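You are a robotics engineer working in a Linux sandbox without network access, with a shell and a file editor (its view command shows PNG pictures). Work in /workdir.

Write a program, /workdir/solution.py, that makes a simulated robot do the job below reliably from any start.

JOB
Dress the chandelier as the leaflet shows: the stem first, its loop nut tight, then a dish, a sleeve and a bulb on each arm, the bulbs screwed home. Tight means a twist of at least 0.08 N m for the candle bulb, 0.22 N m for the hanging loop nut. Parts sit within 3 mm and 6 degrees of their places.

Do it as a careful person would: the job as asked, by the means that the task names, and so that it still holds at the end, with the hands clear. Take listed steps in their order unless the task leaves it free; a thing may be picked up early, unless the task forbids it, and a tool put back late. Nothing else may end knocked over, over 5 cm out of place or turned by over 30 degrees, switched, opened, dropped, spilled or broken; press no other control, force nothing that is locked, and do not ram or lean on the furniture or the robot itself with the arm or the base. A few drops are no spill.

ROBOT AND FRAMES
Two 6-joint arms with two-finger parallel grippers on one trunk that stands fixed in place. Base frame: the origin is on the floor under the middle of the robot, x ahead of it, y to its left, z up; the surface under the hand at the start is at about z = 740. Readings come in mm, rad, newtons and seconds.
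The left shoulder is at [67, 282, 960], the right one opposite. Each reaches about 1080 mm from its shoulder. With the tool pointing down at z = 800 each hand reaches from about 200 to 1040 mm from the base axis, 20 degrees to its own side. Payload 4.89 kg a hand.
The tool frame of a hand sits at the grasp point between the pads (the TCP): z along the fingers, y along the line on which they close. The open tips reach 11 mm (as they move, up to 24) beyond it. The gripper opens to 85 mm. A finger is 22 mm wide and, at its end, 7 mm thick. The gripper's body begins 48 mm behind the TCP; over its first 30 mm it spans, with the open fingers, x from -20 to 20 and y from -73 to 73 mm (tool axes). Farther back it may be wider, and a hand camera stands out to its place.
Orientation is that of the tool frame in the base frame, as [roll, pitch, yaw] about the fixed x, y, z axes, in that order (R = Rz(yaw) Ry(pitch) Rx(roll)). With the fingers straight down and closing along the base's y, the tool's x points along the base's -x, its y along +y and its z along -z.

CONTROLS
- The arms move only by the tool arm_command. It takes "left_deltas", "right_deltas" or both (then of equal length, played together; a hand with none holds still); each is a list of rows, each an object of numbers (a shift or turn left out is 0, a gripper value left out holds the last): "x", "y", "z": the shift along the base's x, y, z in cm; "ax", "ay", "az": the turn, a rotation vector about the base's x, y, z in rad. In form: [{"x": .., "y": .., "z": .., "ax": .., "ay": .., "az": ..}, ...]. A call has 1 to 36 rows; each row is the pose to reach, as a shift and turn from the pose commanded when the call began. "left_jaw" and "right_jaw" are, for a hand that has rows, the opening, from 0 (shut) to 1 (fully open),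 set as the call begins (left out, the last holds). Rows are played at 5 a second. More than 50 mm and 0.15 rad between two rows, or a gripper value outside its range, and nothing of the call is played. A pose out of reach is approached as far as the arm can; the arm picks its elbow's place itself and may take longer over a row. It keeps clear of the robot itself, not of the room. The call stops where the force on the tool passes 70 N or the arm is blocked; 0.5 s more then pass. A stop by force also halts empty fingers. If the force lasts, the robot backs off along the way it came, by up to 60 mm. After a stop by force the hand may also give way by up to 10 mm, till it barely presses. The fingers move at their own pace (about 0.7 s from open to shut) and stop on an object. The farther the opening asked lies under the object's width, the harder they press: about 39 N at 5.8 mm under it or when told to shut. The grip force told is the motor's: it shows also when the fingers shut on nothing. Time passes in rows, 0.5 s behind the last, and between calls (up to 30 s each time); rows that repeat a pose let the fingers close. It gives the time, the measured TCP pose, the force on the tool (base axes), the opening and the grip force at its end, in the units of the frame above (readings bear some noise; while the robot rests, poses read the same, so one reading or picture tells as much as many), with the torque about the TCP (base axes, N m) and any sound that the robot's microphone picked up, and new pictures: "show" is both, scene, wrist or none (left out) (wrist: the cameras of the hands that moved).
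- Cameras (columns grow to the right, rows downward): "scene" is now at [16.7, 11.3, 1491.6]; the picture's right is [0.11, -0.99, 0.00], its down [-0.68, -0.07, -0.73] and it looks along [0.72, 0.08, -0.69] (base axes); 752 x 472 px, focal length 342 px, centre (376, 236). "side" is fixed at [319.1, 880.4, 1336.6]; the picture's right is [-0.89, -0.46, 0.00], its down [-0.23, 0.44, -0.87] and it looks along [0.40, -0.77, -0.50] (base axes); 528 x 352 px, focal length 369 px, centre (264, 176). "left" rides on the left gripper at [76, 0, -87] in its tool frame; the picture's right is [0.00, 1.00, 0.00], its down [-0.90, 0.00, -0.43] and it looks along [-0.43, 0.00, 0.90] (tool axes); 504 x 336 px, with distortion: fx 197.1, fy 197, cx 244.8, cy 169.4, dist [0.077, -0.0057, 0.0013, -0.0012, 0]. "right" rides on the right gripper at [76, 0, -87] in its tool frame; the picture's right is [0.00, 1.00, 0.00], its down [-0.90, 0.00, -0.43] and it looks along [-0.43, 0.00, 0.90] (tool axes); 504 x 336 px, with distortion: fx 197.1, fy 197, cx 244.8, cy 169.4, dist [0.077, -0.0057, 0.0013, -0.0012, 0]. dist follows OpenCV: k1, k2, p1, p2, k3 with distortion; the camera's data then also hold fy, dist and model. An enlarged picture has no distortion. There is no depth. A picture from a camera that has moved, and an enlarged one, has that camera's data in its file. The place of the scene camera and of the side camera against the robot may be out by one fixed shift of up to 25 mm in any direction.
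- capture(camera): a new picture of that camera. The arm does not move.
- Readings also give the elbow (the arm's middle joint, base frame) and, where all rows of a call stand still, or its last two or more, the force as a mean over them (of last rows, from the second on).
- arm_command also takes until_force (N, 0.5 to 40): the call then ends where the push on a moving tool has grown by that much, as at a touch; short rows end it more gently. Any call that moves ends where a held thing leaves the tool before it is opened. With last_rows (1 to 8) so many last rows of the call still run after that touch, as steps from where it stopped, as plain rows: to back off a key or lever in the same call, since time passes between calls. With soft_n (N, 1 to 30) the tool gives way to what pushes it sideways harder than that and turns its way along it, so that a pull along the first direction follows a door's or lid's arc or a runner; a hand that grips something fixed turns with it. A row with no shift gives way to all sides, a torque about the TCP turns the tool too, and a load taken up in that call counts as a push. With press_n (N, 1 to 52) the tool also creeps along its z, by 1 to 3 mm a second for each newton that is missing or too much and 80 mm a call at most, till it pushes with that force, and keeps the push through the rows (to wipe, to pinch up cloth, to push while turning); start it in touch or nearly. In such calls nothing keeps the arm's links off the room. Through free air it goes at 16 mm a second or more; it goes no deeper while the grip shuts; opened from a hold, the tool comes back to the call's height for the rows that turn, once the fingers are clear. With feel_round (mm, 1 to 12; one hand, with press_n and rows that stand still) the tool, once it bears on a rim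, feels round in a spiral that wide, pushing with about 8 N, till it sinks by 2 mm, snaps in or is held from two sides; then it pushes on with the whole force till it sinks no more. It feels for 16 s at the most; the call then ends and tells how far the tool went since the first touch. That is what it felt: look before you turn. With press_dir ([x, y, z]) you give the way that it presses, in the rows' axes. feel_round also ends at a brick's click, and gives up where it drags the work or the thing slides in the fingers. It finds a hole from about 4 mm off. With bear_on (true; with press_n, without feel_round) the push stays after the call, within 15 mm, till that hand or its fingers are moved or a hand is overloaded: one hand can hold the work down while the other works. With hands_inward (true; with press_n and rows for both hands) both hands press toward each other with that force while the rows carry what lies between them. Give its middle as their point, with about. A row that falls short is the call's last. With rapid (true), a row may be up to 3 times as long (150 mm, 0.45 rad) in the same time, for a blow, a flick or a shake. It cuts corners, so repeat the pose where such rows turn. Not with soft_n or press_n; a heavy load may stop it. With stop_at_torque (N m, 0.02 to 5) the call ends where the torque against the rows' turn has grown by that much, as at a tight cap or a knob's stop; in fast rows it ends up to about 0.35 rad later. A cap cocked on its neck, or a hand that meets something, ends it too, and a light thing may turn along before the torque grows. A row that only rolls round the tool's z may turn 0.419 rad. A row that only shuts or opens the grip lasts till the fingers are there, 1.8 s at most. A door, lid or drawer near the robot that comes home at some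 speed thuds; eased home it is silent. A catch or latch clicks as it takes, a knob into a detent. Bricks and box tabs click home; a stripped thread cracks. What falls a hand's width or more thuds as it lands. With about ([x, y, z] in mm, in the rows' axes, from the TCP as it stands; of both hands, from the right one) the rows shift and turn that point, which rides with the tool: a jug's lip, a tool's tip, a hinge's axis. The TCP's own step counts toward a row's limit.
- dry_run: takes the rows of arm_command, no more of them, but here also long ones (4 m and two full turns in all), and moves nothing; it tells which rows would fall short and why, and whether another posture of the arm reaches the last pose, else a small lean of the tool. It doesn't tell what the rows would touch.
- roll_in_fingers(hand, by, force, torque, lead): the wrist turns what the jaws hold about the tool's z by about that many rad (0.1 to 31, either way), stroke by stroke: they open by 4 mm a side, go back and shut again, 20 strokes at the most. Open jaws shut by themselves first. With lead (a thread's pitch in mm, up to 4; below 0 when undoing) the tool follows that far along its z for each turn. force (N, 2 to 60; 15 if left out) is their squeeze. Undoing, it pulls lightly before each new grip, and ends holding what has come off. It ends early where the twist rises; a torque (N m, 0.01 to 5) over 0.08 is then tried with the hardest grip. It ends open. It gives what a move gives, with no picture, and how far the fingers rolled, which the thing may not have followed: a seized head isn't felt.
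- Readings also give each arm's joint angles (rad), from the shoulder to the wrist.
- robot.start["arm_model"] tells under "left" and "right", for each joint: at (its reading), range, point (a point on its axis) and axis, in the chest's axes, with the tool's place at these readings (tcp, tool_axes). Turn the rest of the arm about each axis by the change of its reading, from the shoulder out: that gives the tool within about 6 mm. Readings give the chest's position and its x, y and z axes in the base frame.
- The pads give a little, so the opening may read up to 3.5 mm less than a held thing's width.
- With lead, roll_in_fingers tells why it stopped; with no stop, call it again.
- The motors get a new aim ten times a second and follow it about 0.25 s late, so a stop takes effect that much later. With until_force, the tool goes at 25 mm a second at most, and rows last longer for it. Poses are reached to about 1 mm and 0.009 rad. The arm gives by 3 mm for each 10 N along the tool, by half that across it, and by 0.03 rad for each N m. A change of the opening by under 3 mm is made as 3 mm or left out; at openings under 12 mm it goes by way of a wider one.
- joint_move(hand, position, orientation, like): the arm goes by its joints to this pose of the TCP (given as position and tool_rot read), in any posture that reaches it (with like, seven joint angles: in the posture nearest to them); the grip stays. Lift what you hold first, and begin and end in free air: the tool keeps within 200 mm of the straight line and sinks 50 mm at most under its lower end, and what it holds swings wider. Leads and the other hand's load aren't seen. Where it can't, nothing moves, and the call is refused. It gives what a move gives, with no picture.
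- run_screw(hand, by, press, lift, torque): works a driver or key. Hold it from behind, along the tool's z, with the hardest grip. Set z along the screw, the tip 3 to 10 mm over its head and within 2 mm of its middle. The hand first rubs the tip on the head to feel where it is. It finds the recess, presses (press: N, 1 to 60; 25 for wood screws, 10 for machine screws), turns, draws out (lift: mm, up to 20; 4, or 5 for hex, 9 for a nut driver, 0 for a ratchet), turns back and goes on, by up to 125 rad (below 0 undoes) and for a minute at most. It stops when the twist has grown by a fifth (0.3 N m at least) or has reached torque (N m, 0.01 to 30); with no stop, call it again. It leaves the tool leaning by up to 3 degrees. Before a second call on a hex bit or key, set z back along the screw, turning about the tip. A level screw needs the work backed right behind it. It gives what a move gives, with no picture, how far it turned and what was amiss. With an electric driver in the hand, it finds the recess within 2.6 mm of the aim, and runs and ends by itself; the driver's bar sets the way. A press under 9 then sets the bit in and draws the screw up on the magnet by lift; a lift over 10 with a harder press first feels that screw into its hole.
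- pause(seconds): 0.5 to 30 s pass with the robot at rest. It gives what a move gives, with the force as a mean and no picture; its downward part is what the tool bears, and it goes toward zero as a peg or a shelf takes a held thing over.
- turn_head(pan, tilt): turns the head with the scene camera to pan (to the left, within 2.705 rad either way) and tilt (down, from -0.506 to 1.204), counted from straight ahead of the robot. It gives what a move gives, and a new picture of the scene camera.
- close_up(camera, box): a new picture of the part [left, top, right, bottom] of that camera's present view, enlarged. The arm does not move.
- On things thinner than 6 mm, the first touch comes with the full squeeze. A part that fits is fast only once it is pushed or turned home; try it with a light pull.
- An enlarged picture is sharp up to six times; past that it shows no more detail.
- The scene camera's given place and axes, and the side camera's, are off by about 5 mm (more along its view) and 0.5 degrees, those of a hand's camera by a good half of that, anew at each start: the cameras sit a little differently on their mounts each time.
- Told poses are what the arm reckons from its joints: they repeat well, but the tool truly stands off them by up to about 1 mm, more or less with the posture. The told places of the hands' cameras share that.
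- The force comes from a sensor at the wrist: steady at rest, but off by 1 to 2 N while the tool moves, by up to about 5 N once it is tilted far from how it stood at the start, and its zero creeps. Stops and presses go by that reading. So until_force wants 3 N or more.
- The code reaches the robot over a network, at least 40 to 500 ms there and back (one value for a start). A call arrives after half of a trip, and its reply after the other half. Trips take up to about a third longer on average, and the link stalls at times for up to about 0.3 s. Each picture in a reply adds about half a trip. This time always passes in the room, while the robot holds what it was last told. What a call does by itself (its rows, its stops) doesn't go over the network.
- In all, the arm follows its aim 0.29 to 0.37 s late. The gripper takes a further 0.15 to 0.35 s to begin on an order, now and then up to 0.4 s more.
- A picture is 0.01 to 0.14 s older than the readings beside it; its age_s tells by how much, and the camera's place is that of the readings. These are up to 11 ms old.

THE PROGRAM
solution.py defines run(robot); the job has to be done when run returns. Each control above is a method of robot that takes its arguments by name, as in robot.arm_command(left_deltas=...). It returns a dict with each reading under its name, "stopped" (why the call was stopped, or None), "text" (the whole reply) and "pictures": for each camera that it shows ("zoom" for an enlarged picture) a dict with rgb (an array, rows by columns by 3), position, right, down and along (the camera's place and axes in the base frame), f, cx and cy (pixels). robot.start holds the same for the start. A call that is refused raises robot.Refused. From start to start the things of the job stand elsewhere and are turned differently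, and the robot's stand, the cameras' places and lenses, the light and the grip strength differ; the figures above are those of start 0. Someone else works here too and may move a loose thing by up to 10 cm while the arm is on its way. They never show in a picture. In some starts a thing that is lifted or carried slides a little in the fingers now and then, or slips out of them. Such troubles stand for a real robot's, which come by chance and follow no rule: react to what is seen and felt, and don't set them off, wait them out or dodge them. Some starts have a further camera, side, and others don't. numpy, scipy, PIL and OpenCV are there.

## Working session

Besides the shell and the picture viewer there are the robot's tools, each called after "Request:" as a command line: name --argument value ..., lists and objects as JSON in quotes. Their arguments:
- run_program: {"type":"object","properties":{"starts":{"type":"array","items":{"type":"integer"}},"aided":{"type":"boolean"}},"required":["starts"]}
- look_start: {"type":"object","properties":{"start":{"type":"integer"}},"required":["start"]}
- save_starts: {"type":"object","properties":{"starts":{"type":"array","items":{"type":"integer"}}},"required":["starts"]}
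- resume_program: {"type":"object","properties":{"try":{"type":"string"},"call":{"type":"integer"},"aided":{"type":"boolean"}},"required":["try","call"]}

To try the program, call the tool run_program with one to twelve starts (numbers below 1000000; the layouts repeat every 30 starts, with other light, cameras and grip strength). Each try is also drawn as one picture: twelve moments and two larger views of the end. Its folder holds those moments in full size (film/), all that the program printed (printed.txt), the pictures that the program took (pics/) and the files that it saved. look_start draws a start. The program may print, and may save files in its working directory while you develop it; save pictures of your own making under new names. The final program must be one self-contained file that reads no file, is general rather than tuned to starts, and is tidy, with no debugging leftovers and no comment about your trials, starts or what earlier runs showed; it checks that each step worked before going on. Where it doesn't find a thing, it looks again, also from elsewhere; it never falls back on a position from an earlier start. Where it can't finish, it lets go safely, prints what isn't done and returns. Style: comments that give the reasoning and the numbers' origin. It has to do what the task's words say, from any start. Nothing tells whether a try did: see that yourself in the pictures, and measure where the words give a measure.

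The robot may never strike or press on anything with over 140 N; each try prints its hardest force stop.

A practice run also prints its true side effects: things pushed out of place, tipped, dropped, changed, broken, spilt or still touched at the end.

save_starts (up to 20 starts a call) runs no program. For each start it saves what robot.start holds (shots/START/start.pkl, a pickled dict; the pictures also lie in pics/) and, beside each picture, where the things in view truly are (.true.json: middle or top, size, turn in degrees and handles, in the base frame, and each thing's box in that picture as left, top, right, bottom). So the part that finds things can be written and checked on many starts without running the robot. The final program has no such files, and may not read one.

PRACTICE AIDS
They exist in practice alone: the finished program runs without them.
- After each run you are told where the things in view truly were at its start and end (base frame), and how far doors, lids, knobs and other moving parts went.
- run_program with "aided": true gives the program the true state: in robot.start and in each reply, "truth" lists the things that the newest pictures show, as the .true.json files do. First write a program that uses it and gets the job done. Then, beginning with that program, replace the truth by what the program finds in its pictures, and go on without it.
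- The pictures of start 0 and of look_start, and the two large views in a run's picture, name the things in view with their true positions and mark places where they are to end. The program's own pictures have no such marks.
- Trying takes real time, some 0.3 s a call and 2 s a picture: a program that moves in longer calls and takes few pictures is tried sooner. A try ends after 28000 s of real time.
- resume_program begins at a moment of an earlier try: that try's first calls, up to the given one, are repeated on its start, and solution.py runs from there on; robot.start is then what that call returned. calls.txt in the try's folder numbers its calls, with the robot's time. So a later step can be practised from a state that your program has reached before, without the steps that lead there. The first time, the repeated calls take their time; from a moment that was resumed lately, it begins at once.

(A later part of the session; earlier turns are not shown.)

```bash
cd /workdir; ls; wc -l src/*; cat build.sh; cat src/a_model.py
```

```text
__pycache__
build.sh
core0.py
ed.py
exp.py
geo.py
kin.py
lab.py
mont.py
pics
runs
sheet.py
shots
show8.py
solution.py
src
start0
t1.py
t2.py
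t3.py
t4.py
t5.py
t6.py
t7.py
t8.py
truth.py
v
  403 src/a_model.py
  213 src/b_vision.py
  129 src/c_bench.py
  298 src/d_job.py
   38 src/dev0.py
   53 src/dev1.py
   19 src/dev2.py
   20 src/dev3.py
   31 src/devlog.py
 1204 total
#!/bin/sh
cd /workdir/src; cat a_model.py b_vision.py c_bench.py $(ls d_*.py 2>/dev/null) devlog.py "$@" > ../solution.py; python3 -m py_compile ../solution.py
import itertools
from dataclasses import dataclass, field, replace

import cv2
import numpy as np
from scipy import ndimage, optimize
from scipy.spatial.transform import Rotation

UP = np.array([0.0, 0.0, 1.0])
TABLE = 740.0  # the bench top, as the task gives it

# ---------------------------------------------------------------------------
# The things. Lengths are mm, measured in enlarged side views; angles are degrees.
# ---------------------------------------------------------------------------

# Everything is a turned shape: half its section as (radius, height over its foot), anticlockwise.
SECTIONS = {
    'collar': [(5.5, 0), (21.7, 0), (21.7, 9), (17, 13), (11, 15), (5.5, 15)],
    'vase': [(5.5, 0), (14, 0), (22, 7), (26.3, 18), (26.1, 25), (21, 35), (13, 44), (12.5, 50), (14.9, 55), (5.5, 55)],
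    'bead': [(5.5, 0), (11, 0), (18, 6), (20.7, 14), (20.7, 21), (18, 29), (11, 35), (5.5, 35)],
    'crown': [(5.5, 0), (16, 0), (26.5, 5.5), (27.1, 15), (5.5, 15)],
    'nut': [(0, 0), (13.3, 0), (13.3, 17), (8, 25), (0, 25)],
    'dish': [(11, 0), (26, 0), (28.1, 3), (28.1, 16), (25.3, 16), (25.3, 4), (11, 3)],
    'sleeve': [(11, 0), (14, 0), (14, 60), (11, 60)],
    'bulb': [(0, 0), (3.5, 0), (6.5, 4), (6.5, 16.5), (9, 16.5), (13.2, 26), (16, 35), (17, 50), (16.5, 60),
             (13, 75), (7, 88), (0, 94)],
    'socket': [(0, 0), (10.1, 0), (10.1, 65.7), (7.4, 65.7), (7.4, 47.5), (0, 47.5)],
    'rod': [(0, 0), (5, 0), (5, 130.5), (4, 130.5), (4, 133), (0, 133)],
    'tip': [(0, 0), (5, 0), (5, 10.5), (4, 10.5), (4, 13), (0, 13)],  # the rod's thread, which no part covers
    'ball': [(0, 0), (20, 3), (31, 12), (35, 22), (31, 32), (20, 41), (0, 44)],
    'loop': [(12.5 + 2.8 * np.cos(a), 2.8 * np.sin(a)) for a in np.radians(np.arange(22.5, 360, 45))],
}
SECTIONS = {kind: np.array(points, float) for kind, points in SECTIONS.items()}
RADIUS = {kind: section[:, 0].max() for kind, section in SECTIONS.items()}
HEIGHT = {kind: section[:, 1].max() for kind, section in SECTIONS.items()}
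LOOP_HEIGHT = 35.0  # the middle of the ring on the nut
COLOUR = {'collar': 'brass', 'vase': 'blue', 'bead': 'white', 'crown': 'brass', 'nut': 'brass', 'dish': 'blue',
          'sleeve': 'cream', 'bulb': 'white', 'socket': 'black', 'ball': 'brass'}
COLOURED_FROM = {'bulb': 24}  # a bulb's cap is metal
# Where the pads take each part: at its widest; a sleeve near its top, so that they stay over the dish.
GRIP_HEIGHT = {'collar': 6, 'vase': 22, 'bead': 17.5, 'crown': 10, 'nut': 9, 'dish': 10, 'sleeve': 52, 'bulb': 52}
# The frame, over the bench: five sockets on a circle round the rod.
ARM_RADIUS, SOCKET_FOOT, ROD_FOOT, BALL_FOOT = 125.0, 78.6, 80.0, 36.0
SOCKET_TOP = SOCKET_FOOT + HEIGHT['socket']
# Sleeves and bulbs wait in racks; their feet are this far over the bench.
RACK_FOOT, RACK_TOP = {'sleeve': 8.0, 'bulb': 3.5}, {'sleeve': 8.0, 'bulb': 25.0}


def heading(angle):
    a = np.radians(angle)
    return np.stack([np.cos(a), np.sin(a), 0 * a], -1)


def unit(v):
    return v / np.linalg.norm(v, axis=-1, keepdims=True)


@dataclass(eq=False)
class Thing:
    kind: str
    foot: np.ndarray  # the middle of its underside
    axis: np.ndarray = field(default_factory=UP.copy)
    loop: float = 0.0  # heading of the plane of the nut's ring
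    score: float = 0.0

    def at(self, height):
        return self.foot + height * self.axis

    def pieces(self):
        if self.kind != 'nut':
            return [self]
        return [self, Thing('loop', self.at(LOOP_HEIGHT), unit(np.cross(self.axis, heading(self.loop))))]

    def balls(self):
        """Spheres (x, y, z, radius) that fill the thing, for when it is carried."""
        radius, height = RADIUS[self.kind], HEIGHT[self.kind] + 25 * (self.kind == 'nut')
        if height > 2 * radius - 10:
            return np.array([[*self.at(h), radius] for h in np.linspace(radius - 3, height - radius + 3, 4)])
        rim = (radius - 6) * heading(np.arange(0, 360, 30.0))
        return np.c_[self.at(height / 2) + rim, np.full(len(rim), height / 2)]

    def posts(self):
        """Upright cylinders (x, y, radius, bottom, top) that enclose the thing."""
        x, y, z = self.foot
        if self.axis[2] < 0.9:
            return [(*b[:2], b[3], b[2] - b[3], b[2] + b[3]) for b in self.balls()]
        slabs = {'bulb': [(17, 68), (14, 82), (9, 94)], 'vase': [(27, 35), (21, 44), (14.5, 55)],
                 'nut': [(15, 51)]}.get(self.kind, [(RADIUS[self.kind], HEIGHT[self.kind])])
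        return [(x, y, radius, z, z + top) for radius, top in slabs]


def slab(points, margin, top):
    """Cylinders along the rim of a board that reaches by the margin beyond these points."""
    middle, size, angle = cv2.minAreaRect(np.array([point[:2] for point in points], 'f4'))
    corners = cv2.boxPoints((middle, tuple(np.array(size) + 2 * (margin - 10)), angle))
    rim = [np.linspace(a, b, int(np.linalg.norm(b - a) / 15) + 1, endpoint=False)
           for a, b in zip(corners, np.roll(corners, 1, 0))]
    return [(x, y, 11, TABLE, top) for x, y in np.concatenate(rim)]


@dataclass
class Frame:
    base: np.ndarray  # where the rod's axis meets the bench
    yaw: float

    def rod(self):
        return Thing('rod', self.base + ROD_FOOT * UP)

    def socket(self, arm):
        return Thing('socket', self.base + ARM_RADIUS * heading(self.yaw + 72.0 * arm) + SOCKET_FOOT * UP)

    def posts(self):
        """The frame without its rod and sockets: the ball on its stand, and each arm's tube and cup."""
        x, y, z = self.base
        posts = [(x, y, 35, z, z + ROD_FOOT)]
        tube = [(45, 6, 43, 60), (60, 7, 45, 62), (75, 8, 35, 58), (90, 8, 20, 45), (105, 8, 18, 32),
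                (117, 7, 22, 45), (125, 6, 30, 64), (125, 11, 62, 70), (125, 17, 69, SOCKET_FOOT)]
        for arm in range(5):
            for out, radius, bottom, top in tube:
                posts.append((*(self.base + out * heading(self.yaw + 72.0 * arm))[:2], radius, z + bottom, z + top))
        return posts

    def surroundings(self):
        """The bench (set low, since the fingers work just over it), the frame's 120 mm plate and the leaflet's slope."""
        x, y, z = self.base
        corners = self.base + 50 * np.sqrt(2) * heading(self.yaw + np.arange(45, 360, 90.0))
        posts = [(x, y, 2000, z - 50, z - 12), *slab(corners, 10, z + 12)]
        # The leaflet may stand close behind the far arm, and leans back by 25 degrees or more.
        return posts + [(x + ARM_RADIUS + 25 + 0.47 * h + 1500, y, 1500, z + h, z + h + 30) for h in range(0, 330, 30)]


# ---------------------------------------------------------------------------
# The hand. A pose is (x, y, z, azimuth, tilt): the jaws close along a level line, the camera is on
# the side that the azimuth names, and the fingers lean that way by the tilt.
# ---------------------------------------------------------------------------

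CAMERA = np.array([76.0, 0.0, -87.0])  # in the tool's frame
CAMERA_AXES = np.array([[0, 1, 0], [-0.9, 0, -0.43], [-0.43, 0, 0.9]])
PAD_HALF_WIDTH, PAD_LENGTH, FULL_OPENING = 11.0, 37.5, 85.0


def tool_axes(pose):
    pose = np.asarray(pose, float)
    h, t = heading(pose[..., 3]), np.radians(pose[..., 4:5])
    x, z = h * np.cos(t) + UP * np.sin(t), h * np.sin(t) - UP * np.cos(t)
    return np.stack([x, np.cross(z, x), z], -1)


def shifted(pose, up=0.0, ahead=0.0):
    return np.r_[pose[:3] + up * UP + ahead * heading(pose[3]), pose[3:]]


def fingertip(opening):
    """How far the tips reach beyond the TCP: the fingers swing forward as they close."""
    return float(np.interp(opening, [0, 30, 44, 56, 70, 85], [24, 23.5, 22.5, 20.5, 17, 11]))


def hand_balls(opening):
    """Spheres (x, y, z, radius) in the tool's frame that fill the gripper, from enlarged pictures of it."""
    tip, half = fingertip(opening), opening / 2
    side = [(x, half + 4, tip - back, 4) for x in (-7, 0, 7) for back in (4.5, 12, 20, 28, 35)]
    side += [(0, half + 7, tip - back, 7) for back in (18, 30)]
    for s in np.linspace(0, 1, 4):
        side += [(x, half + 6 + s * (7 - half), tip - 44 - s * (36 + tip), 8) for x in (-12, 12)]
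        side += [(x, half + 23 + s * (37 - half), tip - 48 - s * (30 + tip), 8) for x in (-7, 7)]
    side += [(-10, 12, -58, 10), (10, 12, -58, 10), (0, 24, -78, 20), (-42, 10, -92, 17), (-42, 10, -108, 17)]
    middle = [(81, 0, -98, 19), (52, 0, -110, 10)] + [(0, 0, -back, 39) for back in range(125, 243, 29)]
    middle += [(*(30 * heading(a))[:2], -106, 9) for a in range(0, 360, 45)]
    return np.array(side + [(x, -y, z, r) for x, y, z, r in side] + middle, float)


def grip_pose(thing, azimuth, tilt):
    """The pose in which the pads lie on the middle of an upright part, with their corners just off the bench."""
    sin, cos = np.sin(np.radians(tilt)), np.cos(np.radians(tilt))
    tip, grip = fingertip(2 * RADIUS[thing.kind]), GRIP_HEIGHT[thing.kind]
    rise = max(grip, tip * cos + PAD_HALF_WIDTH * sin + 1)
    depth = rise - grip
    nearest = (depth * sin - PAD_HALF_WIDTH) / cos
    farthest = min((depth * sin + PAD_HALF_WIDTH) / cos, (tip - depth * cos) / max(sin, 1e-6))
    return shifted(np.r_[thing.foot, azimuth, tilt], rise, -(nearest + farthest) / 2)


def load_of(thing, position, axes):
    """A held thing as the tool has it: its kind, and its foot and axis in the tool's frame."""
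    return thing.kind, (thing.foot - position) @ axes, thing.axis @ axes


def carrying(load, foot, azimuths):
    """For each azimuth, the pose in which the held thing stands upright with its foot there."""
    _, own_foot, axis = load
    poses = np.zeros((np.size(azimuths), 5))
    poses[:, 3], poses[:, 4] = azimuths, np.degrees(np.arctan2(axis[0], -axis[2]))
    poses[:, :3] = foot - tool_axes(poses) @ own_foot
    return poses


def gaps(balls, posts):
    """The least distance from each set of spheres (sets, n, 4) to any upright cylinder."""
    low, high = balls[..., :3].min((0, 1)) - 110, balls[..., :3].max((0, 1)) + 110
    posts = posts[(posts[:, :2] + posts[:, 2:3] > low[:2]).all(1) & (posts[:, :2] - posts[:, 2:3] < high[:2]).all(1)]
    if not len(posts):
        return np.full(len(balls), 60.0)
    x, y, z, radius = (balls[..., i, None].astype('f4') for i in range(4))
    px, py, pr, bottom, top = posts.T.astype('f4')
    out, over = np.sqrt((x - px) ** 2 + (y - py) ** 2) - pr, np.maximum(bottom - z, z - top)
    distance = np.sqrt(np.maximum(out, 0) ** 2 + np.maximum(over, 0) ** 2) + np.minimum(np.maximum(out, over), 0)
    return (distance - radius).min((1, 2))


def between(way, step=15.0, turn=8.0):
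    """Poses along straight lines through the given ones."""
    poses = [way[0]]
    for a, b in zip(way, way[1:]):
        count = int(max(np.linalg.norm((b - a)[:3]) / step, np.abs(b - a)[3:].max() / turn)) + 1
        poses += list(np.linspace(a, b, count + 1)[1:])
    return np.array(poses)


class Trouble(Exception):
    """A step did not work; the caller looks again and tries anew."""


class Hand:
    MAX_ROWS = 36

    def __init__(self, robot, name):
        self.robot, self.name = robot, name
        self.side = 1 if name == 'left' else -1
        self.reading = robot.start
        self.load = None  # (kind, foot, axis) of what it holds, in the tool's frame
        self.mount = np.zeros(6)  # how its camera sits off the told place
        self.aim = self.position, self.axes  # rows count from the pose last commanded, which no reading tells
        model = robot.start['arm_model'][name]
        chest = np.array(robot.start['chest axes']).T
        point = np.array(model['point']) @ chest.T + robot.start['chest position']
        axis = np.array(model['axis']) @ chest.T
        tcp = chest @ model['tcp'] + robot.start['chest position']
        self.shoulder = point[0]
        self.arm_length = sum(np.linalg.norm(np.cross(point[j] - point[i], axis[1])) for i, j in ((1, 3), (3, 4)))
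        self.wrist_aside = (point[6] - point[0]) @ axis[1]
        self.wrist_step = (point[6] - point[4]) @ axis[5] * np.sign((point[6] - point[4]) @ axis[5])
        self.tool_length = abs((tcp - point[5]) @ axis[6])

    # -- readings

    def read(self, what):
        return np.array(self.reading[f'{self.name}_{what}'], float)

    @property
    def position(self):
        return self.read('position')

    @property
    def axes(self):
        return Rotation.from_euler('xyz', self.read('tool_rot')).as_matrix()

    @property
    def opening(self):
        return float(self.read('gripper_width'))

    @property
    def pose(self):
        """The aim. Its azimuth is counted on from the arm's own heading, so as never to pass the last joint's end."""
        position, axes = self.aim
        ahead = np.cross(UP, axes[:, 1])
        azimuth = np.degrees(np.arctan2(ahead[1], ahead[0]))
        pose = np.r_[position, azimuth, np.degrees(np.arctan2(axes[:, 2] @ ahead, -axes[2, 2]))]
        plane = self.wrist(pose)[0]
        pose[3] = plane - self.side * ((self.side * (plane - azimuth)) % 360)
        return pose

    def held(self):
        kind, foot, axis = self.load
        return Thing(kind, self.position + self.axes @ foot, self.axes @ axis)

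    def has_load(self):
        """The pads give, so the opening reads up to 3.5 mm under the part's width; some parts have corners."""
        return -5 < self.opening - 2 * RADIUS[self.load[0]] < 4.5

    def holds(self, thing):
        self.load = load_of(thing, self.position, self.axes)

    def look(self, point, zoom):
        """An enlarged picture round the point."""
        picture = self.robot.close_up(camera=self.name, box=self.box(point, zoom))['pictures']['zoom']
        return View(picture, self.position, self.axes, self.opening, self.mount)

    def box(self, point, zoom):
        lens = self.robot.start['pictures'][self.name]
        right, down, along = CAMERA_AXES @ ((point - self.position) @ self.axes - CAMERA)
        whole = np.array(lens['rgb'].shape[1::-1])
        size = whole / zoom
        corner = [lens['cx'], lens['cy']] + lens['f'] * np.array([right, down]) / along - size / 2
        corner = np.clip(corner, 0, whole - size)
        return [int(edge) for edge in (*corner, *(corner + size))]

    # -- what the arm can do

    def wrist(self, poses):
        """Heading of the arm's plane, that plane's normal, the wrist's middle and the axis of the fifth joint."""
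        along = tool_axes(poses)[..., 2]
        middle = poses[..., :3] - self.tool_length * along
        x, y = middle[..., 0] - self.shoulder[0], middle[..., 1] - self.shoulder[1]
        plane = np.degrees(np.arctan2(y, x) - np.arcsin(self.wrist_aside / np.hypot(x, y)))
        normal = heading(plane + 90)
        return plane, normal, middle, unit(np.cross(along, normal))

    def reaches(self, poses, spare=6.0):
        """Whether the elbow stays bent and the last joint stays off its ends (they are 5 degrees off the plane)."""
        plane, normal, middle, fifth = self.wrist(poses)
        span = np.linalg.norm(np.cross(middle - self.wrist_step * fifth - self.shoulder, normal), axis=-1)
        turned = self.side * (plane - poses[..., 3])
        roll = np.degrees(np.arccos(np.clip((tool_axes(poses)[..., 0] * fifth).sum(-1), -1, 1)))
        return (span < self.arm_length - spare) & (turned > 0) & (turned < 360) & (roll > 5 + spare)

    def clearance(self, poses, posts, opening, load=None):
        """For each pose, the least gap between these cylinders and the hand, the wrist and a carried thing."""
        balls = hand_balls(opening)
        if load:
            kind, foot, axis = load
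            carried = Thing(kind, np.zeros(3), UP).balls()
            upright = Rotation.align_vectors([axis], [UP])[0]
            balls = np.r_[balls, np.c_[foot + upright.apply(carried[:, :3]), carried[:, 3]]]
        centres = poses[:, None, :3] + np.einsum('pij,bj->pbi', tool_axes(poses), balls[:, :3])
        _, normal, middle, fifth = self.wrist(poses)
        # The wrist's housings are about 84 mm thick and hang low behind a leaning hand.
        wrist = np.stack([middle - out * fifth + aside * self.side * normal for out, aside in
                          ((-20, 0), (50, 0), (122, 0), (100, 45), (100, 90), (100, 130))], 1)
        radii = np.r_[balls[:, 3], np.full(wrist.shape[1], 43.0)]
        centres = np.concatenate([centres, wrist], 1)
        return gaps(np.dstack([centres, np.tile(radii, (len(poses), 1))]), posts)

    # -- moving

    def play(self, poses, opening=None, **options):
        """Run through the poses, one a row. Returns why the robot stopped, or None."""
        if opening is not None:
            options[f'{self.name}_jaw'] = float(np.clip(opening / FULL_OPENING, 0, 1))
        for first in range(0, len(poses), self.MAX_ROWS):
            part = np.array(poses[first:first + self.MAX_ROWS])
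            turns = Rotation.from_matrix(tool_axes(part) @ self.aim[1].T).as_rotvec()
            steps = np.c_[(part[:, :3] - self.aim[0]) / 10, turns]
            options[f'{self.name}_deltas'] = [dict(zip(('x', 'y', 'z', 'ax', 'ay', 'az'), row)) for row in steps.tolist()]
            self.reading = self.robot.arm_command(**options)
            if self.reading['stopped'] or 'press_n' in options:
                self.aim = self.position, self.axes
            else:
                # The arm rests up to a millimetre off its aim; only an offset that lasts is one of the aim itself.
                position, axes = part[-1, :3], tool_axes(part[-1])
                share = 0.25 * (np.linalg.norm(self.position - position) < 3)
                turn = Rotation.from_matrix(self.axes @ axes.T).as_rotvec()
                self.aim = position + share * (self.position - position), Rotation.from_rotvec(share * turn).as_matrix() @ axes
            if self.reading['stopped']:
                break
        return self.reading['stopped']

    def move(self, *way, step=40.0, turn=7.5, wait=0, settle=1, **options):
        """Straight lines through the poses, begun and ended with half steps so that the corners stay sharp."""
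        here = self.pose
        poses = [here] * wait
        for goal in way:
            change = goal - here
            angle = np.hypot(*change[3:])
            length = max(np.linalg.norm(change[:3]) / step, angle / turn)
            if length > 1:
                weights = np.r_[0.5, np.ones(int(np.ceil(length - 1))), 0.5]
                poses += [here + share * change for share in np.cumsum(weights) / weights.sum()]
            elif length > 0.01:
                poses.append(goal)
            here = goal
        return self.play(poses + [here] * max(settle, not poses), **options)

    def route(self, goal, posts, opening, margin=20.0):
        """The shortest clear way up, across (perhaps by a point to one side) and down."""
        start = self.pose
        ends = self.clearance(np.array([start, goal]), posts, opening, self.load)
        options = []
        for rise, aside, back in itertools.product(range(0, 241, 30), (0, -70, 70, -140, 140), (0, 50)):
            height = max(start[2], goal[2]) + rise
            first, last = shifted(start, height - start[2]), shifted(goal, height - goal[2])
            for pose, end in ((first, start), (last, goal)):
                if pose[2] > end[2] + 1:  # at full stretch the hand can rise only if it also draws in
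                    pose[:2] -= back * unit(pose[:2] - self.shoulder[:2])
            via = (first + last) / 2
            via[:2] += aside * unit(np.cross(UP, (last - first)[:3] + 1e-3))[:2]
            way = [start, first] + [via] * (aside != 0) + [last, goal]
            options.append((sum(np.linalg.norm((b - a)[:3]) for a, b in zip(way, way[1:])) + back, way))
        best = None
        for _, way in sorted(options, key=lambda option: option[0]):
            poses = between(way, 20.0, 12.0)
            if not self.reaches(poses[1:], spare=2.0).all():
                continue
            # The ends may be tight; the room asked for grows with the distance from them.
            wanted = np.minimum.reduce([np.full(len(poses), margin)] + [
                gap - 2 + 0.08 * np.linalg.norm(poses[:, :3] - end[:3], axis=1) for gap, end in zip(ends, (start, goal))])
            short = (wanted - self.clearance(poses, posts, opening, self.load)).max()
            if short <= 0:
                return way[1:]
            if best is None or short < best[0]:
                best = short, way[1:]
        if best is None or best[0] > 8:
            raise Trouble(f'no clear way for the {self.name} hand')
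        return best[1]
```

```bash
cd /workdir; cat src/b_vision.py
```

```text
# ---------------------------------------------------------------------------
# Seeing. A thing is found by the colours on either side of its outline and measured by its edges.
# ---------------------------------------------------------------------------

def section_map(section, scale=5):
    """The section as a bitmap, a little shrunk so that a ray may graze the surface."""
    bitmap = np.zeros((scale * 200, scale * 40), np.uint8)
    cv2.fillPoly(bitmap, [np.round(scale * (section + [0, 10])).astype(np.int32)], 1)
    return cv2.erode(bitmap, np.ones((3, 3), np.uint8)) > 0


SECTION_MAPS = {kind: section_map(section) for kind, section in SECTIONS.items()}


def inside(thing, points):
    found = False
    for piece in thing.pieces():
        relative = points - piece.foot
        height = relative @ piece.axis
        radius = np.sqrt(np.maximum((relative ** 2).sum(-1) - height ** 2, 0))
        rows, columns = np.clip(5 * height + 50.5, 0, 999), np.clip(5 * radius + 0.5, 0, 199)
        found = found | SECTION_MAPS[piece.kind][rows.astype(int), columns.astype(int)]
    return found


def outline(thing, eye, count=48):
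    """Points on the visible edges, their normals across the line of sight, and the mm of silhouette that each stands for."""
    points, tangents, outward, lengths = [], [], [], []
    for piece in thing.pieces():
        section = SECTIONS[piece.kind]
        side = np.roll(section, -1, 0) - section
        normal = unit(np.c_[side[:, 1], -side[:, 0]])
        eye_height = (eye - piece.foot) @ piece.axis
        toward = eye - piece.at(eye_height) + 1e-6
        eye_radius = np.linalg.norm(toward)
        axes = np.array([toward / eye_radius, np.cross(piece.axis, toward / eye_radius), piece.axis])

        def turned(flat, angle):
            return np.c_[flat[:, 0] * np.cos(angle), flat[:, 0] * np.sin(angle), flat[:, 1]] @ axes

        # A circle of the shape shows where one of its two faces turns away, or where they meet sharply.
        angles = (np.arange(count) + 0.5) * 2 * np.pi / count
        bias = (normal * ([0, eye_height] - section)).sum(1)
        facing = np.outer(normal[:, 0] * eye_radius, np.cos(angles)) + bias[:, None] > 0
        before, earlier = np.roll(facing, 1, 0), np.roll(normal, 1, 0)
        sharp = (normal * earlier).sum(1) < 0.3
        corner, step = np.nonzero(((facing != before) | (facing & sharp[:, None])) & (section[:, :1] > 0))
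        points.append(piece.foot + turned(section[corner], angles[step]))
        tangents.append(np.cross(piece.axis, turned(section[corner], angles[step])))
        outward.append(turned((normal + earlier)[corner], angles[step]))
        lengths.append(section[corner, 0] * 2 * np.pi / count)
        # A face shows along the two lines on which it turns away.
        for face in np.nonzero((np.abs(bias) < np.abs(normal[:, 0]) * eye_radius) & (section[:, 0] + side[:, 0] > 0))[0]:
            shares = np.arange(1.5, np.linalg.norm(side[face]), 3.0)[:, None] / np.linalg.norm(side[face])
            for angle in np.arccos(-bias[face] / (normal[face, 0] * eye_radius)) * np.array([-1, 1]):
                points.append(piece.foot + turned(section[face] + shares * side[face], angle))
                tangents.append(turned(side[face] + 0 * shares, angle))
                outward.append(turned(normal[face] + 0 * shares, angle))
                lengths.append(np.full(len(shares), 3.0))
    points, tangents, outward, lengths = map(np.concatenate, (points, tangents, outward, lengths))
    sight = unit(eye - points)
    normals = unit(np.cross(tangents, sight))
    normals *= np.where((normals * outward).sum(1) < 0, -1, 1)[:, None]
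    along = np.arange(1.0, 1.2 * max(HEIGHT[thing.kind], 50), 1.0)[:, None, None]
    seen = ~inside(thing, points + along * sight).any(0)
    points, normals, sight = points[seen], normals[seen], sight[seen]
    free = ~inside(thing, points + normals + np.r_[-along[::2], along[::2]] * sight).any(0)
    return points, normals, lengths[seen] * free


def ramp(value, low, high):
    return np.clip((value - low) / (high - low), 0, 1)


def grid(reach, step):
    ticks = step * np.arange(-round(reach / step), round(reach / step) + 1)
    return np.stack(np.meshgrid(ticks, ticks, [0.0]), -1)[:, :, 0]


class View:
    """One enlarged picture of a hand's camera (those have no distortion)."""

    def __init__(self, picture, tool_position, tool_axes, opening, mount):
        self.focal, self.centre = picture['f'], np.array([picture['cx'], picture['cy']]) - 0.5
        self.told = np.array(picture['position']), np.array([picture[way] for way in ('right', 'down', 'along')])
        self.tool_axes = tool_axes
        self.correct(mount)
        rgb = cv2.GaussianBlur(picture['rgb'].astype('f4'), (0, 0), 0.9)
        red, green, blue = cv2.split(rgb)
        self.tones = np.dstack([green, 2.5 * (green - blue), 2.5 * (red - green)])
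        # Ratios of the channels do not change with shade, and against the bench's own they lose the colour cast.
        logs = np.log(np.dstack([green + 6, (green + 6) / (blue + 6), (red + 6) / (green + 6)]))
        wooden = (np.abs(logs[..., 1] - 0.32) < 0.17) & (logs[..., 2] > 0.06) & (green > 50)
        light, yellow, warm = cv2.split(logs - np.median(logs[wooden | ~wooden.any()], 0))
        lit = ramp(light, -1.1, -0.7)
        self.colours = {
            'brass': ramp(yellow, 0.12, 0.3),
            'blue': ramp(yellow, -0.36, -0.46),
            'white': ramp(yellow + warm, -0.15, -0.28) * ramp(yellow, -0.48, -0.38) * lit,
            'cream': ramp(warm, 0.01, -0.09) * ramp(np.abs(yellow), 0.25, 0.18) * lit,
            'black': (1 - lit) * ramp(np.abs(yellow + 0.2), 0.45, 0.3)}
        self.colours['wood'] = 1 - np.maximum.reduce(list(self.colours.values()))
        self.clear = np.ones(green.shape, 'f4')
        balls = hand_balls(opening)
        self.hide(np.c_[tool_position + balls[:, :3] @ tool_axes.T, balls[:, 3] + 1][balls[:, 0] < 40])

    def correct(self, mount):
        """The camera sits off its told place by mount: a shift and a turn in the tool's axes."""
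        self.eye = self.told[0] + self.tool_axes @ mount[:3]
        self.axes = Rotation.from_rotvec(self.tool_axes @ mount[3:]).apply(self.told[1])

    def depth(self, points):
        return np.maximum((points - self.eye) @ self.axes[2], 1.0)

    def project(self, points):
        return self.centre + self.focal * ((points - self.eye) @ self.axes[:2].T) / self.depth(points)[..., None]

    def sample(self, image, points):
        """The image's values where these points (rows, columns, 3) are seen; 0 outside of it."""
        return cv2.remap(image, self.project(points).astype('f4'), None, cv2.INTER_LINEAR)

    def hide(self, balls):
        depth = self.depth(balls[:, :3])
        for (u, v), size in zip(self.project(balls[:, :3])[depth > 30], (self.focal * balls[:, 3] / depth)[depth > 30]):
            cv2.circle(self.clear, (round(u), round(v)), round(size), 0, -1)

    def match(self, thing, shifts=np.zeros((1, 3))):
        """For the thing moved by each shift: how well its colour ends at its outline (0 to 1), and the share in view."""
        points, normals, lengths = outline(thing, self.eye, 32)
        lengths *= (points - thing.foot) @ thing.axis >= COLOURED_FROM.get(thing.kind, -1)
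        used = lengths > 0
        if not used.any():
            return np.zeros((2, len(shifts)))
        points, probe, weights = points[used] + shifts[:, None], 1.8 * normals[used], lengths[used] / lengths.sum()
        colour, seen = self.colours[COLOUR[thing.kind]], weights * self.sample(self.clear, points + probe)
        within, beyond = self.sample(colour, points - probe), self.sample(colour, points + probe)
        ground = 0.7 + 0.3 * self.sample(self.colours['wood'], points + probe)
        good = (seen * ramp(within - beyond, 0.05, 0.6) * ground).sum(1)
        if thing.kind == 'bulb':  # from above only its hole tells a bead from a bulb
            good *= 0.5 + 0.5 * self.sample(colour, thing.at(np.arange(35, 85, 6)[:, None]) + shifts[:, None]).min(1)
        return good / np.maximum(seen.sum(1), 0.6), seen.sum(1)

    def edges(self, thing, reach):
        """For each point of the outline, how far outward the picture's nearest clear edge lies, and its weight."""
        points, normals, _ = outline(thing, self.eye)
        pixel = np.median(self.depth(points)) / self.focal
        offsets = np.arange(-round(2 * reach / pixel) - 4, round(2 * reach / pixel) + 5) * pixel / 2
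        lines = points[:, None] + offsets[:, None] * normals[:, None]
        tones = self.sample(self.tones, lines)
        slope = np.linalg.norm(tones[:, 4:] - tones[:, :-4], axis=2) / (tones[..., 0].mean(1, keepdims=True) + 25)
        offsets = offsets[2:-2]
        peaks = slope * (slope == ndimage.maximum_filter1d(slope, 3, 1))
        peaks[:, [0, -1]] = 0
        best = np.clip((np.sqrt(peaks) / (1 + (offsets / reach) ** 2)).argmax(1), 1, len(offsets) - 2)
        left, peak, right = (slope[np.arange(len(best)), best + i] for i in (-1, 0, 1))
        offset = offsets[best] + np.clip((right - left) / (2 * peak - left - right + 1e-6), -1, 1) * pixel / 4
        within = self.sample(np.ones_like(self.clear), lines[:, [0, -1]]).min(1) > 0.99
        return points, normals, offset, ramp(peak, 0.04, 0.2) * within * (peak >= np.maximum(left, right))

    def fit(self, thing, reach=3.0, lift=0.0, lean=0.0):
        """Move the thing onto its edges, by up to reach. It may rise by about lift (mm) and lean by about lean (degrees)."""
        pixel = self.depth(thing.at(HEIGHT[thing.kind])) / self.focal
        # Rims that lie within one another would trap a plain descent, so the whole reach is tried first.
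        fine = max(0.5, pixel)
        shifts = grid(reach, fine).reshape(-1, 3)
        points, normals, _ = outline(thing, self.eye, 32)
        within, beyond = (self.sample(self.tones, points + shifts[:, None] + way * fine * normals) for way in (-1, 1))
        contrast = np.linalg.norm(within - beyond, axis=2) / (within[..., 0] + beyond[..., 0] + 50)
        thing = replace(thing, foot=thing.foot + shifts[np.sqrt(np.minimum(contrast, 0.3)).sum(1).argmax()])
        slack = np.array([50, 50, lift + 1e-3, *[np.radians(lean + 1e-3)] * 2, 1e-5])
        moved = np.zeros(6)
        for reach in np.geomspace(max(1.2 + lean / 5, 2 * pixel), max(0.7, 1.5 * pixel), 5):
            points, normals, offset, weight = self.edges(thing, reach)
            pivot = thing.at(GRIP_HEIGHT.get(thing.kind, 0))
            rows = np.c_[normals, np.cross(points - pivot, normals)]
            step = np.zeros(6)
            for _ in range(4):
                agree = weight / (1 + ((offset - rows @ step) / (0.4 * reach)) ** 2) ** 2
                step = np.linalg.solve(rows.T * agree @ rows + np.diag(slack ** -2.0),
                                       rows.T @ (agree * offset) - moved / slack ** 2)
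            moved += step
            turn = Rotation.from_rotvec(step[3:])
            thing.foot, thing.axis = pivot + step[:3] + turn.apply(thing.foot - pivot), turn.apply(thing.axis)
        thing.score = float(np.mean(weight * (np.abs(offset - rows @ step) < 0.7 * reach)))
        return thing

    def search(self, thing, reach, step):
        """The likely places for the thing within reach of where it is, at the same height, best first."""
        shifts = grid(reach, step)
        # Only where its colour fills a good part of its width is the outline worth trying.
        core = thing.at(HEIGHT[thing.kind] * 0.6)
        width = int(1.4 * RADIUS[thing.kind] * self.focal / (self.eye[2] - core[2])) + 1
        likely = self.sample(cv2.blur(self.colours[COLOUR[thing.kind]] * self.clear, (width, width)), core + shifts) > 0.3
        scores = np.zeros(likely.shape)
        cells = np.round(shifts[..., :2] / 30) @ [1000, 1]
        for cell in np.unique(cells[likely]):
            here = likely & (cells == cell)
            middle = shifts[here].mean(0)
            scores[here] = self.match(replace(thing, foot=thing.foot + middle), shifts[here] - middle)[0]
        peaks = (scores == ndimage.maximum_filter(scores, round(20 / step))) & (scores > 0.3)
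        found = []
        for shift in shifts[peaks]:
            fitted = self.fit(replace(thing, foot=thing.foot + shift), step, lift=1.0)
            fitted.score = self.match(fitted)[0][0] * (0.5 + 0.5 * fitted.score)
            found.append(fitted)
        return sorted(found, key=lambda thing: -thing.score)

    def turn_loop(self, nut, reach=20):
        """The nut with its ring turned to where it fits best."""
        tries = [self.fit(replace(nut, loop=nut.loop + turn), 1.0) for turn in np.arange(-reach, reach + 1, 5)]
        return replace(max(tries, key=lambda other: other.score + self.match(other)[0][0]), score=nut.score)
```

```bash
cd /workdir; cat src/c_bench.py src/devlog.py src/dev3.py
```

```text
# ---------------------------------------------------------------------------
# What is known of the bench, and the looks that keep it up to date.
# ---------------------------------------------------------------------------

PARTS = {'collar': 1, 'vase': 1, 'bead': 1, 'crown': 1, 'nut': 1, 'dish': 5, 'sleeve': 5, 'bulb': 5}
# Where a hand (here the left one) looks from. At the first it is also out of the other's way.
LOOKOUTS = [(640, 400, 1060, -10, 30), (680, 170, 1080, -25, 30), (800, 420, 1040, -20, 40), (600, 300, 1000, -75, 35),
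            (640, 520, 1060, -15, 40)]


class Bench:
    def __init__(self, robot):
        self.hands = [Hand(robot, 'left'), Hand(robot, 'right')]
        self.frame = None
        self.loose, self.fitted, self.racks = [], [], {}

    def posts(self, but=None, near=None, coloured=False):
        """Cylinders round all that is known, or only round what could be taken for a loose part."""
        if not self.frame:
            return np.zeros((0, 5))
        things = [self.frame.rod(), *map(self.frame.socket, range(5)), *self.fitted] + ([] if coloured else self.loose)
        posts = self.frame.posts() + [post for thing in things if thing is not but for post in thing.posts()]
        if not coloured:
            posts += self.frame.surroundings()
            posts += [post for kind, seats in self.racks.items() for post in slab(seats, 25, TABLE + RACK_TOP[kind])]
        posts = np.array(posts)
        return posts if near is None else posts[np.linalg.norm(posts[:, :2] - near[:2], axis=1) > 3]

    def lookout(self, hand, number=0):
        return np.array(LOOKOUTS[number], float) * [1, hand.side, 1, hand.side, 1]

    def go(self, hand, goal, opening=None, **options):
        """Move through free air; the other hand first goes to wait on its own side."""
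        other = self.hands[hand is self.hands[0]]
        if np.linalg.norm(other.pose - self.lookout(other)) > 10:
            other.move(*other.route(self.lookout(other), self.posts(), other.opening))
        way = hand.route(goal, self.posts(), max(hand.opening, opening or 0))
        stopped = hand.move(*way, opening=opening, **options)
        if stopped or np.linalg.norm(hand.position - goal[:3]) > 4:
            raise Trouble(f'the {hand.name} hand did not get to its place: {stopped}')

    def survey(self, hand, number):
        self.go(hand, self.lookout(hand, number), FULL_OPENING)
        return hand.look(shifted(hand.pose, TABLE - hand.pose[2], 150)[:3], 1.4)

    def find_frame(self):
        """Look from one place after another till the ball shows with sockets round it."""
        views = []
        for number, hand in itertools.product(range(len(LOOKOUTS)), self.hands):
            views.append(self.survey(hand, number))
            if len(views) < 3:
                continue
            best = 1.5, None  # three sockets' worth
            for view in views[-3:]:
                for ball in view.search(Thing('ball', np.r_[view.eye[:2], TABLE + BALL_FOOT]), 500, 4.0)[:3]:
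                    for yaw in np.arange(-36, 36, 1.5):
                        frame = Frame(np.r_[ball.foot[:2], TABLE], yaw)
                        score = sum(view.match(frame.socket(arm))[0][0] for arm in range(5))
                        best = max(best, (score, frame), key=lambda option: option[0])
            if best[1]:
                self.frame = best[1]
                return views
        raise Trouble('the chandelier frame was not found')

    def calibrate(self, views):
        """Sockets seen from several sides give the frame's place and how each camera sits on its hand."""
        def misses(values):
            frame, mounts = Frame(np.r_[values[:2], TABLE], values[2]), values[3:].reshape(2, 6)
            # A camera sits a few mm and a third of a degree off; a sighting is good to about half a millimetre.
            errors = list((mounts / [4, 4, 6, 0.005, 0.005, 0.005]).ravel())
            for index, view, arm, pixel in sightings:
                view.correct(mounts[index])
                top = frame.socket(arm).at(HEIGHT['socket'])
                errors += list((view.project(top) - pixel) * view.depth(top) / view.focal / 0.5)
            return errors

        values = np.r_[self.frame.base[:2], self.frame.yaw, np.zeros(12)]
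        for reach in (10, 2):
            sightings = []
            for (index, view), arm in itertools.product(views, range(5)):
                socket = view.fit(self.frame.socket(arm), reach)
                if socket.score > 0.5 and view.match(socket)[1][0] > 0.7:
                    sightings.append((index, view, arm, view.project(socket.at(HEIGHT['socket']))))
            if min(sum(sighting[0] == index for sighting in sightings) for index in (0, 1)) < 6:
                raise Trouble('too few sockets were seen to measure the frame')
            result = optimize.least_squares(misses, values, x_scale='jac', loss='soft_l1')
            values = result.x
            self.frame = Frame(np.r_[values[:2], TABLE], values[2])
        for hand, mount in zip(self.hands, values[3:].reshape(2, 6)):
            hand.mount = mount
        log('calib', self.frame.base, self.frame.yaw, [hand.mount * [1, 1, 1, 57, 57, 57] for hand in self.hands], len(sightings), 'rms', np.std(result.fun[12:]) * .5)

    def circle_frame(self):
        views = []
        for (index, hand), azimuth in itertools.product(enumerate(self.hands), (36, 68, 100)):
            self.go(hand, shifted(np.r_[self.frame.rod().at(HEIGHT['rod']), -hand.side * azimuth, 35], 55, -70), FULL_OPENING)
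            views.append((index, hand.look(self.frame.rod().foot, 1.33)))
        return views

    def note(self, view, middle, reach):
        """Bring the list of loose parts up to date with what this view shows within reach of a point."""
        view.hide(np.array([(x, y, z, radius + 2) for x, y, radius, bottom, top in self.posts(coloured=True)
                            for z in np.linspace(bottom, top, int((top - bottom) / 8) + 1)]))
        found = []
        for kind, count in PARTS.items():
            if count > sum(thing.kind == kind for thing in self.fitted):
                foot = np.r_[middle[:2], TABLE + RACK_FOOT.get(kind, 0)]
                for loop in np.arange(0, 180 if kind == 'nut' else 1, 30.0):
                    found += view.search(Thing(kind, foot, loop=loop), reach, 3.0)
        found = [view.turn_loop(thing) if thing.kind == 'nut' else thing for thing in found if thing.score > 0.4]
        for thing in self.loose:
            if np.abs(thing.foot - middle)[:2].max() < reach - 10:
                score, seen = np.ravel(view.match(thing))
                # What this view shows well is judged by it alone.
                thing.score *= 0.0 if seen > 0.85 and score < 0.15 else 0.6 if seen > 0.85 else 1.0
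        known, self.loose = self.loose + found, []
        for thing in sorted(known, key=lambda thing: -thing.score):
            room = PARTS[thing.kind] - sum(other.kind == thing.kind for other in self.loose + self.fitted)
            apart = all(np.linalg.norm((thing.foot - other.foot)[:2]) > 0.8 * (RADIUS[thing.kind] + RADIUS[other.kind])
                        for other in self.loose)
            if thing.score > 0 and room and apart:
                self.loose.append(thing)
        for kind in RACK_FOOT:
            seats = [thing.foot for thing in self.loose if thing.kind == kind]
            if len(seats) >= max(3, len(self.racks.get(kind, ()))):
                self.racks[kind] = seats
        return found


import pickle, time, os, copy
np.set_printoptions(precision=1, suppress=True, linewidth=250)
DATA=[]; ROBOT=[]; TRUTH={}
def fmt(a):
    if isinstance(a,Thing): return '%s%s s%.2f%s%s'%(a.kind,a.foot,a.score,'' if a.axis[2]>.9999 else ' ax%s'%np.degrees(a.axis[:2]),' loop%d'%a.loop if a.kind=='nut' else '')
    if isinstance(a,(float,np.floating)): return '%.2f'%a
    if isinstance(a,(list,tuple)): return '['+', '.join(map(fmt,a))+']'
    return str(a)
NOW=[0]
def log(*a): print('%d'%NOW[0],*map(fmt,a))
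class Spy:
    def __init__(s,r): s.r=r; s.start=r.start; s.Refused=r.Refused; s.n=0
    def __getattr__(s,name):
        def f(**k):
            out=getattr(s.r,name)(**k); s.n+=1; s.last=out; NOW[0]=out.get('t',NOW[0])
            for key in ('sound','sounds','heard'):
                if out.get(key): log('SOUND',out[key])
            return out
        return f
def _look(self,point,zoom):
    out=self.robot.close_up(camera=self.name,box=self.box(point,zoom)); p=out['pictures']['zoom']
    v=View(p,self.position,self.axes,self.opening,self.mount)
    q=dict(p); q['rgb']=cv2.imencode('.png',p['rgb'])[1]
    import inspect
    d=dict(tag=inspect.stack()[1].function,hand=self.name,pics=[q],pose=np.r_[self.position,self.pose[3:]],axes=self.axes,opening=self.opening,mount=self.mount.copy(),truth=out.get('truth'),t=NOW[0],call=self.robot.n,load=self.load)
    v.number=len(DATA); DATA.append(0); v.truth=out.get('truth')
    with open('views.pkl','ab') as f: pickle.dump(d,f)
    return v
Hand.look=_look
def run(robot):
    robot=Spy(robot); b=Job(robot)
    for h in b.hands: h.move(b.lookout(h))
    views=b.find_frame(); b.calibrate(b.circle_frame())
    for v,h in zip(views[:2],b.hands): v.correct(h.mount); b.note(v,v.eye,500)
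    def attempt(f,*a):
        for i in range(3):
            try: return f(*a)
            except Trouble as e:
                log('TROUBLE',e)
                for h in b.hands:
                    if h.load: return None
                    h.move(shifted(h.pose,40),opening=70)
    for kind in STEM: attempt(b.put_on,kind,b.frame.rod())
    t=attempt(b.start_thread,'nut',b.frame.rod())
    if t: b.screw(t)
    for arm in (0,1):
        t=attempt(b.start_thread,'bulb',b.frame.socket(arm))
        if t: b.screw(t)
    h=b.hands[0]; b.survey(h,1)
```

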